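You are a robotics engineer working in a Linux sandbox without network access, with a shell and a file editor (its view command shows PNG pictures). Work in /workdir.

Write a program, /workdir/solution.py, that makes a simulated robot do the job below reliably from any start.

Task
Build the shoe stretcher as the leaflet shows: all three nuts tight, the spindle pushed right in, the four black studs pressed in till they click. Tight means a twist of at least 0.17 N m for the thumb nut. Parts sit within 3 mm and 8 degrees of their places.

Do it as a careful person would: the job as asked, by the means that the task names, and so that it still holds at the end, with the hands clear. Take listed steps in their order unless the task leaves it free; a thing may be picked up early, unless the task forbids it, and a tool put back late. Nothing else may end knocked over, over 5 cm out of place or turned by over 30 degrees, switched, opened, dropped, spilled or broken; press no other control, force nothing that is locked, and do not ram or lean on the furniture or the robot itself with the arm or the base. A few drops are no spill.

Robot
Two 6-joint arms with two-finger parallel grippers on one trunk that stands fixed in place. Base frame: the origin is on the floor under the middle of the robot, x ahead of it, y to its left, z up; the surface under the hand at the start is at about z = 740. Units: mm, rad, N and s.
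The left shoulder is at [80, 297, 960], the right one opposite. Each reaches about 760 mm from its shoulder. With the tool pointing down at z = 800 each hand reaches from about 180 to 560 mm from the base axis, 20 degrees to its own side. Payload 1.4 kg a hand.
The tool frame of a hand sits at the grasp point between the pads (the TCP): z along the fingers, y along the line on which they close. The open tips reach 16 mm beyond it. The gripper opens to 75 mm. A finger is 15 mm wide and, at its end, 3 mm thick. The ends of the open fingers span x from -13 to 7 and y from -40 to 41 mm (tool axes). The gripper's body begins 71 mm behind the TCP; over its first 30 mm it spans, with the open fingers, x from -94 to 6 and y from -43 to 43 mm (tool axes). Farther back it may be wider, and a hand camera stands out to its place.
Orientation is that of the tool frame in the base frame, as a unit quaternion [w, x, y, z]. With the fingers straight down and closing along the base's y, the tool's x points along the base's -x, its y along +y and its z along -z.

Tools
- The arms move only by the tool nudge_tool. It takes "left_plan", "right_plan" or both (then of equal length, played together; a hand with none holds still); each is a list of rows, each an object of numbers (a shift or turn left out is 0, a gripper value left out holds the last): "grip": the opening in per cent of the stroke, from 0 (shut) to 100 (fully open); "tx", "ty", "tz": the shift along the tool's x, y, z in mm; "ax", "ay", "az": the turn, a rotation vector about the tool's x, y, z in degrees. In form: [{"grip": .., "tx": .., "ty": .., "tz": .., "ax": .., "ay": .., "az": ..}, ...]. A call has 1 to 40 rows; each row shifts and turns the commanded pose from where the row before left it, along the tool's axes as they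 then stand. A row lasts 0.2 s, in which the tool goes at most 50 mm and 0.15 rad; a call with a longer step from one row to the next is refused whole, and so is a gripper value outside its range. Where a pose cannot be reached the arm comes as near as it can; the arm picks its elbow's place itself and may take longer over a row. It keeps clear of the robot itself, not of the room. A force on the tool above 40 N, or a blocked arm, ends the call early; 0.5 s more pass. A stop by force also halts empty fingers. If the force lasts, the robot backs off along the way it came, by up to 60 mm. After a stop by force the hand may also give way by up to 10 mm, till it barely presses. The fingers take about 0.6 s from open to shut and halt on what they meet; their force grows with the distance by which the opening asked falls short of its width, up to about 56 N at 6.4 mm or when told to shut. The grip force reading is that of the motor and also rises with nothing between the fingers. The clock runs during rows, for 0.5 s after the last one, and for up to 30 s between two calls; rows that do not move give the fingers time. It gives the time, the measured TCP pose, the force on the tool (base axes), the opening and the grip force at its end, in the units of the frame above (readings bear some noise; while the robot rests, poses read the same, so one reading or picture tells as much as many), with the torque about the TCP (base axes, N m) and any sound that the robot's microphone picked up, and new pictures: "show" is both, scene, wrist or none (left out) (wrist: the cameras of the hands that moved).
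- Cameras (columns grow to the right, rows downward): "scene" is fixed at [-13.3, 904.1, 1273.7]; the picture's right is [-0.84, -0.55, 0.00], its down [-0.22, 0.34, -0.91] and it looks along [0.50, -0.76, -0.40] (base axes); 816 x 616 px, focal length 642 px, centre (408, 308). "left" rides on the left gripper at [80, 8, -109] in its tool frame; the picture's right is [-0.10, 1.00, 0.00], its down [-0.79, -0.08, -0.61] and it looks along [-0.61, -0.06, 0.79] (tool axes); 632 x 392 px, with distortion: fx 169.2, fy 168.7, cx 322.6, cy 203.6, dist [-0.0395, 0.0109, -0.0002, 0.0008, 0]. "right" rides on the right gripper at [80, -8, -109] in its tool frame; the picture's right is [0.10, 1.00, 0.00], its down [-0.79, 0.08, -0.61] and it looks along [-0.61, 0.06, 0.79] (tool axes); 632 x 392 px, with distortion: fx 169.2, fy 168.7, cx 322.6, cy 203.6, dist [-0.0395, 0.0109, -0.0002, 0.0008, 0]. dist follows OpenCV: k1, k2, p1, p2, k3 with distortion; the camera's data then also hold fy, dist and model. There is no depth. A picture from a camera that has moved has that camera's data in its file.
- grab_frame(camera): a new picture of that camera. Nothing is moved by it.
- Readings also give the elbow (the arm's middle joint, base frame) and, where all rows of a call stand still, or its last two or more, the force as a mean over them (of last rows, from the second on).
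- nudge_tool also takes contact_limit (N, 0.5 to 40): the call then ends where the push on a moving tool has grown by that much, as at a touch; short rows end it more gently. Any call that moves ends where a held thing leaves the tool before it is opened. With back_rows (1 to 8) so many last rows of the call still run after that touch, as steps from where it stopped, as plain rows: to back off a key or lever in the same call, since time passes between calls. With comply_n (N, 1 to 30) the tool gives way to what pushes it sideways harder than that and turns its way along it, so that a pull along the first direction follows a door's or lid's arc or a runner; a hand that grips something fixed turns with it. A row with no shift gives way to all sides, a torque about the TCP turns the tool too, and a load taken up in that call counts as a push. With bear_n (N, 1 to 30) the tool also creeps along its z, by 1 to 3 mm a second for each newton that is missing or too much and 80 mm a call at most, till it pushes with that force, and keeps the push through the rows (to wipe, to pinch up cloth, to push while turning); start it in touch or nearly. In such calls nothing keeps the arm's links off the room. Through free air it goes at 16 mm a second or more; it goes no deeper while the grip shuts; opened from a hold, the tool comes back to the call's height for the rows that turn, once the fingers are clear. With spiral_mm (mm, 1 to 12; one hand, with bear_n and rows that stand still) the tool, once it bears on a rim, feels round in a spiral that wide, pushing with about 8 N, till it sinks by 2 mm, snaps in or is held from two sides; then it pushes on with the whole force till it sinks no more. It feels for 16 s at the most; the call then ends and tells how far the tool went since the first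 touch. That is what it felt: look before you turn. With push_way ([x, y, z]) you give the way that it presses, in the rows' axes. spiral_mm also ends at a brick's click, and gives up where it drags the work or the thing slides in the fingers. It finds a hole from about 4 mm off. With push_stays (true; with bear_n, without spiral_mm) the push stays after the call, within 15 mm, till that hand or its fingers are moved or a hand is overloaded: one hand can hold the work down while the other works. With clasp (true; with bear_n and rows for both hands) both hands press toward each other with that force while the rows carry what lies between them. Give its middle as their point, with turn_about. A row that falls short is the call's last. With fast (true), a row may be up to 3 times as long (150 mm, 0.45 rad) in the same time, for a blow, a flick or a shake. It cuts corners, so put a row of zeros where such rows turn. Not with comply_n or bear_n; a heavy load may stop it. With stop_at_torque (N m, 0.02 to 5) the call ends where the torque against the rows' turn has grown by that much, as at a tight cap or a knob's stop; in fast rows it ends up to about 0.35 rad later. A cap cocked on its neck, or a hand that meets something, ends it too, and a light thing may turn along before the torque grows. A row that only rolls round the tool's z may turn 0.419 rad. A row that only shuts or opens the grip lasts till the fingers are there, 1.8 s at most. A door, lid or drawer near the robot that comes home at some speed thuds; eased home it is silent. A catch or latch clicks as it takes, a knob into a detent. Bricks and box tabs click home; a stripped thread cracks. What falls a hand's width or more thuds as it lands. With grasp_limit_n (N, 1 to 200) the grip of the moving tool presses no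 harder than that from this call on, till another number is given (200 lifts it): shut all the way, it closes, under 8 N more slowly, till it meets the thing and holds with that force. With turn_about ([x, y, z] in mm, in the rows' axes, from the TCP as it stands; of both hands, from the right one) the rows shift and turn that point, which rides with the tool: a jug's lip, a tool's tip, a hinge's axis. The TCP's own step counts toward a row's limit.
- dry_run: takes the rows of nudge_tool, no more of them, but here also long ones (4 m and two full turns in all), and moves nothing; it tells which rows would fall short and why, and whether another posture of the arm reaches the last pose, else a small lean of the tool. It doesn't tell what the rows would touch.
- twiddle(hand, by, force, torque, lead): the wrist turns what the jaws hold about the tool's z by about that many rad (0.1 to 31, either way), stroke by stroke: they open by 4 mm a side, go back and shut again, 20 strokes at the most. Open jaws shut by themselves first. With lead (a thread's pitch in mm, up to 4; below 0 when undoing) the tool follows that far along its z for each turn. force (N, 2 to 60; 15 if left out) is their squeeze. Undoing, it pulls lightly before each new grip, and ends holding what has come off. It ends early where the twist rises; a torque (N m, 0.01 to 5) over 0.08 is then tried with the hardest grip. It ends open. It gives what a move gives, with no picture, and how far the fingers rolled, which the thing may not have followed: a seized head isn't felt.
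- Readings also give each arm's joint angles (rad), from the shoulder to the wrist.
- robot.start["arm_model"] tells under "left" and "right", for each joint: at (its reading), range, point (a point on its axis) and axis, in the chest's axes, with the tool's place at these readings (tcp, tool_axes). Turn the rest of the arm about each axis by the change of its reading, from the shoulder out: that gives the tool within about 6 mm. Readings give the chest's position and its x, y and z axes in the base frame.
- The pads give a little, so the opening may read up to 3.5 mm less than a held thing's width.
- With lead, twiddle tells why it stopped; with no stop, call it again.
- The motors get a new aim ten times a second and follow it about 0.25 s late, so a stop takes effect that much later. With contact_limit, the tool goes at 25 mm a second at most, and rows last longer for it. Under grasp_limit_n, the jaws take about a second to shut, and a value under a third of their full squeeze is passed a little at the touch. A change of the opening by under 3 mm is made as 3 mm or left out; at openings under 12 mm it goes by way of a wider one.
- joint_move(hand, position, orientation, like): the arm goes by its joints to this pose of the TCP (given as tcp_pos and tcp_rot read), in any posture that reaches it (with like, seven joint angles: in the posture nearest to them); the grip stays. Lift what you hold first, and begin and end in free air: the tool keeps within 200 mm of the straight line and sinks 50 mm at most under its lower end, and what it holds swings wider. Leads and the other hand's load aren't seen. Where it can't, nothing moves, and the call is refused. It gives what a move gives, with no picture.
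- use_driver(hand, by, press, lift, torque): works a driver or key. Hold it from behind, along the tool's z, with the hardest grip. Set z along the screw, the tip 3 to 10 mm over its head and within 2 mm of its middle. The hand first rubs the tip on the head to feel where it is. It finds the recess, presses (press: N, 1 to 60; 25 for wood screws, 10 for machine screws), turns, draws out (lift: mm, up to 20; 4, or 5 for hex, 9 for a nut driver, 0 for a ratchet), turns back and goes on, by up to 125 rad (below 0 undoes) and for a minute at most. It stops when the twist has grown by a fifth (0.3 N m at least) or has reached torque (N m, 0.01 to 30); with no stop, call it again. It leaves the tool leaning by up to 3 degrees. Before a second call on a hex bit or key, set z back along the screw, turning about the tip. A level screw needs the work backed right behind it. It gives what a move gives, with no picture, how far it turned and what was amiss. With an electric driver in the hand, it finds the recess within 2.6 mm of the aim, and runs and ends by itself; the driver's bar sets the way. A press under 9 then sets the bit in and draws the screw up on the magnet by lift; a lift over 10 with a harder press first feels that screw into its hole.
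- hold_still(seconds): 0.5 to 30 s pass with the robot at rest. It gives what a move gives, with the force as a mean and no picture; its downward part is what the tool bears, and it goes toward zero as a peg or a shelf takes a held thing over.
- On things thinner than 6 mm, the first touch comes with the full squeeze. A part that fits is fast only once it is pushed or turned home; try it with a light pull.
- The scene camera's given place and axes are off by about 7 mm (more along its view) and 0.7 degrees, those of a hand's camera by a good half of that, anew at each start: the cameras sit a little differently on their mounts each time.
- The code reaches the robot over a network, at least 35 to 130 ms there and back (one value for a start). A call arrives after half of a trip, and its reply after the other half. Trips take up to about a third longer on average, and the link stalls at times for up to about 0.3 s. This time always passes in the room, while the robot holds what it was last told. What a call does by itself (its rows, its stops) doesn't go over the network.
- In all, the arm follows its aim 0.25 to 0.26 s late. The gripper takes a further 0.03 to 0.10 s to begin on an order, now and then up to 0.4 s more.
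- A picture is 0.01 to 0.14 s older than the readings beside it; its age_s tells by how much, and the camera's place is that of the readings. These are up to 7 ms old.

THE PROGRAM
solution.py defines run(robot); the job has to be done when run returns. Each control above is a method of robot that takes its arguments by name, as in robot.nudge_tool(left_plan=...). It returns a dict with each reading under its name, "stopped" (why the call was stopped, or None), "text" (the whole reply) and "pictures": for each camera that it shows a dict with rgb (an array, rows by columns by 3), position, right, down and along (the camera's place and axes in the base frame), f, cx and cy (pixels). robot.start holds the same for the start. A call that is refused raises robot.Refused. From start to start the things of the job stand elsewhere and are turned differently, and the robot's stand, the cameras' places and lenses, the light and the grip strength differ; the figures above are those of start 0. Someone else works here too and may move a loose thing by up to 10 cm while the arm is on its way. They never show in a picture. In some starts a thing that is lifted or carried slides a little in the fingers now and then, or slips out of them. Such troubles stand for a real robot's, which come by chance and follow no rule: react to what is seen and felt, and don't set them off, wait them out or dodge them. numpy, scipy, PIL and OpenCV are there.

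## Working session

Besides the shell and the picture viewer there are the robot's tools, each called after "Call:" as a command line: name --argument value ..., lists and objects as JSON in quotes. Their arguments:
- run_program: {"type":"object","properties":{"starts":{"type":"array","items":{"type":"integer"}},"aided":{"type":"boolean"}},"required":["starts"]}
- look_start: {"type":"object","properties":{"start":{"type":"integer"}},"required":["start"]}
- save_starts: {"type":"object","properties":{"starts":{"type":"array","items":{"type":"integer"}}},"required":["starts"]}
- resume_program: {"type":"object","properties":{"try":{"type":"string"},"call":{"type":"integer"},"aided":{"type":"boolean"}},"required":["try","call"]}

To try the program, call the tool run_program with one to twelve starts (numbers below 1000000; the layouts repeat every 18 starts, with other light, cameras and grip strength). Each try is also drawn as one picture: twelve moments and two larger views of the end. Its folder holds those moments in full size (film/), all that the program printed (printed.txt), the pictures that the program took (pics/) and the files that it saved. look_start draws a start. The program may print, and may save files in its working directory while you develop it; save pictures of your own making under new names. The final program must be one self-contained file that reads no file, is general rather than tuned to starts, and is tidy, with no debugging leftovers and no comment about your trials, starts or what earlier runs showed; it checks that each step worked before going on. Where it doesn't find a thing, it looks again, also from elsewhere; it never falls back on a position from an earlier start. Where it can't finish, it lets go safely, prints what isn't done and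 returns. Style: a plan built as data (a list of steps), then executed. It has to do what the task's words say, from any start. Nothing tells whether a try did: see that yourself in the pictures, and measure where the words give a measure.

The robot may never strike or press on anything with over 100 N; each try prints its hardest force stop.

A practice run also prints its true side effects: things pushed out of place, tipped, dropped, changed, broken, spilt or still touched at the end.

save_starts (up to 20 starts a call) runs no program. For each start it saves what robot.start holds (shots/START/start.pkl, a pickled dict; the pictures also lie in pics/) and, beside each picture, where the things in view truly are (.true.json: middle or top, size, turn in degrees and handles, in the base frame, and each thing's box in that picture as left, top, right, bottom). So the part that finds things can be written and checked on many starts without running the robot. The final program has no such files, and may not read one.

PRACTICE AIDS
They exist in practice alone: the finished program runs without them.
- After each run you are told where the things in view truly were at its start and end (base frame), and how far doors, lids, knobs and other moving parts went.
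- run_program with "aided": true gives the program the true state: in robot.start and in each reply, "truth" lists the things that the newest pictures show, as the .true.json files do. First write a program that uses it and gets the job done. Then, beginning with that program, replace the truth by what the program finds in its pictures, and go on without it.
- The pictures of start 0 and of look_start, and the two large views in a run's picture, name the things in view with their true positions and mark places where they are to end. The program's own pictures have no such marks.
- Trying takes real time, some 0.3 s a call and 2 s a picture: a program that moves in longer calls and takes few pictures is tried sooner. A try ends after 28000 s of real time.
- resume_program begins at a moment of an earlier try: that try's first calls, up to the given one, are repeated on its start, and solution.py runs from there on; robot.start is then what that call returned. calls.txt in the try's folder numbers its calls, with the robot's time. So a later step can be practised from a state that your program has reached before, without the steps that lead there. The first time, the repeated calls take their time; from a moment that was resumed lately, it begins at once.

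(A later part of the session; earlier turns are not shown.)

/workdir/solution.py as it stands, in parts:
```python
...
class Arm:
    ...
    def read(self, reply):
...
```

```bash
cd /workdir; python - <<'E'
s=open('w/m36.py').read(); a=s.index('D={'); b=s.index("N='Ltoe")
D='''D={
212:[(337,17,766,-96),(351,-65,762,-96),(308,-61,762,-95),(334,-10,759,84),(329,-55,764,-96),(346,108,761,-95),(334,-10,777,84),(342,62,758,-96),(305,-53,783),(355,-58,783),(310,-94,779),(342,-97,779),(310,-8,786),(358,-13,786),(360,105,785)],
213:[(303,7,766,-86),(331,-71,762,-86),(288,-74,762,-85),(306,-20,759,94),(309,-64,764,-86),(296,99,761,-86),(305,-19,777,94),(300,53,758,-86),(284,-66,783),(334,-63,783),(296,-106,779),(328,-103,779),(281,-21,786),(329,-18,786),(310,98,785)],
214:[(402,69,766,-80),(438,-7,762,-80),(395,-14,762,-80),(408,42,759,99),(415,-2,764,-81),(386,159,761,-80),(406,42,777,100),(394,114,758,-80),(390,-7,783),(440,2,783),(406,-45,779),(438,-39,779),(383,38,786),(430,46,786),(399,159,785)],
215:[(379,22,766,-81),(412,-55,762,-81),(370,-61,762,-82),(383,-5,759,98),(390,-50,764,-82),(365,113,761,-81),(382,-5,777,99),(372,67,758,-81),(365,-54,783),(415,-46,783),(380,-92,779),(412,-87,779),(359,-8,786),(407,-1,786),(379,113,785)],
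216:[(363,128,766,-89),(385,48,762,-89),(343,47,762,-89),(363,101,759,-89),(364,56,764,-89),(361,220,761,-89),(363,102,777,-89),(361,175,758,-89),(339,55,783),(388,56,783),(349,15,779),(380,16,779),(339,101,786),(387,102,786),(375,218,785)],
217:[(284,-5,766,-88),(308,-85,762,-88),(265,-86,762,-88),(285,-32,759,-88),(287,-77,764,-88),(281,87,761,-89),(285,-32,777,91),(283,41,758,-88),(262,-78,783),(311,-77,783),(272,-118,779),(304,-117,779),(261,-33,786),(309,-31,786),(295,86,785)],
218:[(313,-21,766,-78),(350,-95,762,-78),(308,-104,762,-78),(318,-48,759,-79),(327,-91,764,-78),(294,69,761,-78),(318,-47,777,101),(303,24,758,-78),(303,-97,783),(352,-87,783),(321,-134,779),(351,-128,779),(295,-52,786),(342,-42,786),(308,70,785)],
219:[(354,-36,766,-91),(375,-117,762,-90),(332,-116,762,-90),(354,-63,759,89),(354,-108,764,-90),(355,56,761,-91),(355,-62,777,89),(355,10,758,-90),(329,-108,783),(378,-109,783),(338,-148,779),(369,-149,779),(330,-63,786),(378,-63,786),(369,54,785)],
220:[(321,3,766,-92),(341,-78,762,-91),(298,-77,762,-91),(320,-25,759,-91),(320,-69,764,-92),(324,94,761,-91),(320,-24,777,88),(323,48,758,-91),(295,-69,783),(345,-70,783),(303,-109,779),(335,-110,779),(297,-24,786),(345,-25,786),(337,92,785)],
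221:[(400,9,766,-94),(416,-72,762,-94),(374,-70,762,-93),(398,-18,759,87),(395,-62,764,-94),(406,101,761,-94),(399,-17,777,86),(403,55,758,-94),(371,-62,783),(420,-64,783),(377,-102,779),(409,-104,779),(375,-16,786),(423,-19,786),(420,98,785)],
222:[(395,61,766,-76),(435,-11,762,-76),(393,-22,762,-76),(401,35,759,-76),(412,-9,764,-76),(373,151,761,-76),(401,35,777,104),(384,106,758,-76),(388,-15,783),(437,-3,783),(406,-52,779),(438,-44,779),(378,29,786),(425,41,786),(386,152,785)],
223:[(373,-29,766,-83),(404,-106,762,-83),(361,-111,762,-83),(376,-55,759,96),(381,-100,764,-83),(362,62,761,-84),(376,-56,777,96),(368,16,758,-83),(356,-103,783),(406,-97,783),(370,-142,779),(402,-138,779),(352,-59,786),(400,-53,786),(376,62,785)]}
'''
open('w/m37.py','w').write(s[:a]+D+s[b:])
E
python w/m37.py; cmp solution.py w/final_v2.py && cmp solution.py runs/037_start223/solution.py && echo "solution.py is the file that was run"; grep -c Setback runs/03[67]_*/printed.txt | grep -v ":0"
```

```text
212 worst mm 1.4 (Rtoe) worst deg 1 parts 14
213 worst mm 1.4 (Rtoe) worst deg 1 parts 14
214 worst mm 1.4 (bearing) worst deg 1 parts 14
215 worst mm 1.9 (Ltoe) worst deg 1 parts 14
216 worst mm 1.6 (spindle) worst deg 0 parts 14
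217 worst mm 1.1 (Ltoe) worst deg 1 parts 14
218 worst mm 1.2 (s) worst deg 1 parts 14
219 worst mm 2.0 (s) worst deg 1 parts 14
220 worst mm 2.0 (s) worst deg 1 parts 14
221 worst mm 1.7 (Rtoe) worst deg 1 parts 14
222 worst mm 0.8 (heel) worst deg 0 parts 14
223 worst mm 1.1 (s) worst deg 1 parts 14
solution.py is the file that was run
runs/036_start200/printed.txt:2
runs/036_start203/printed.txt:2
runs/036_start204/printed.txt:2
runs/036_start208/printed.txt:2
runs/036_start209/printed.txt:1
```

View /workdir/runs/037_start223/film.png

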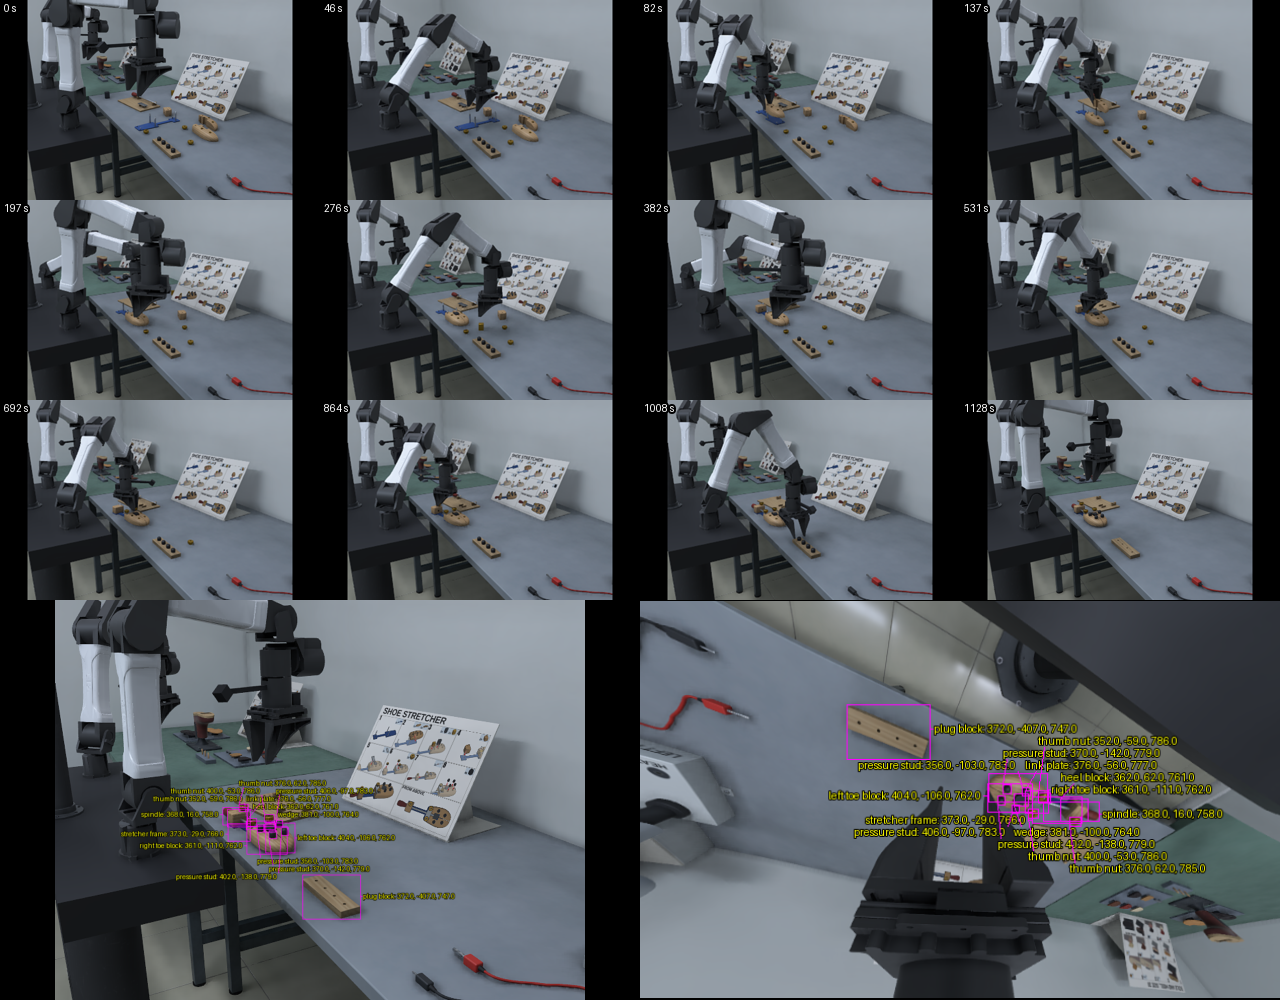

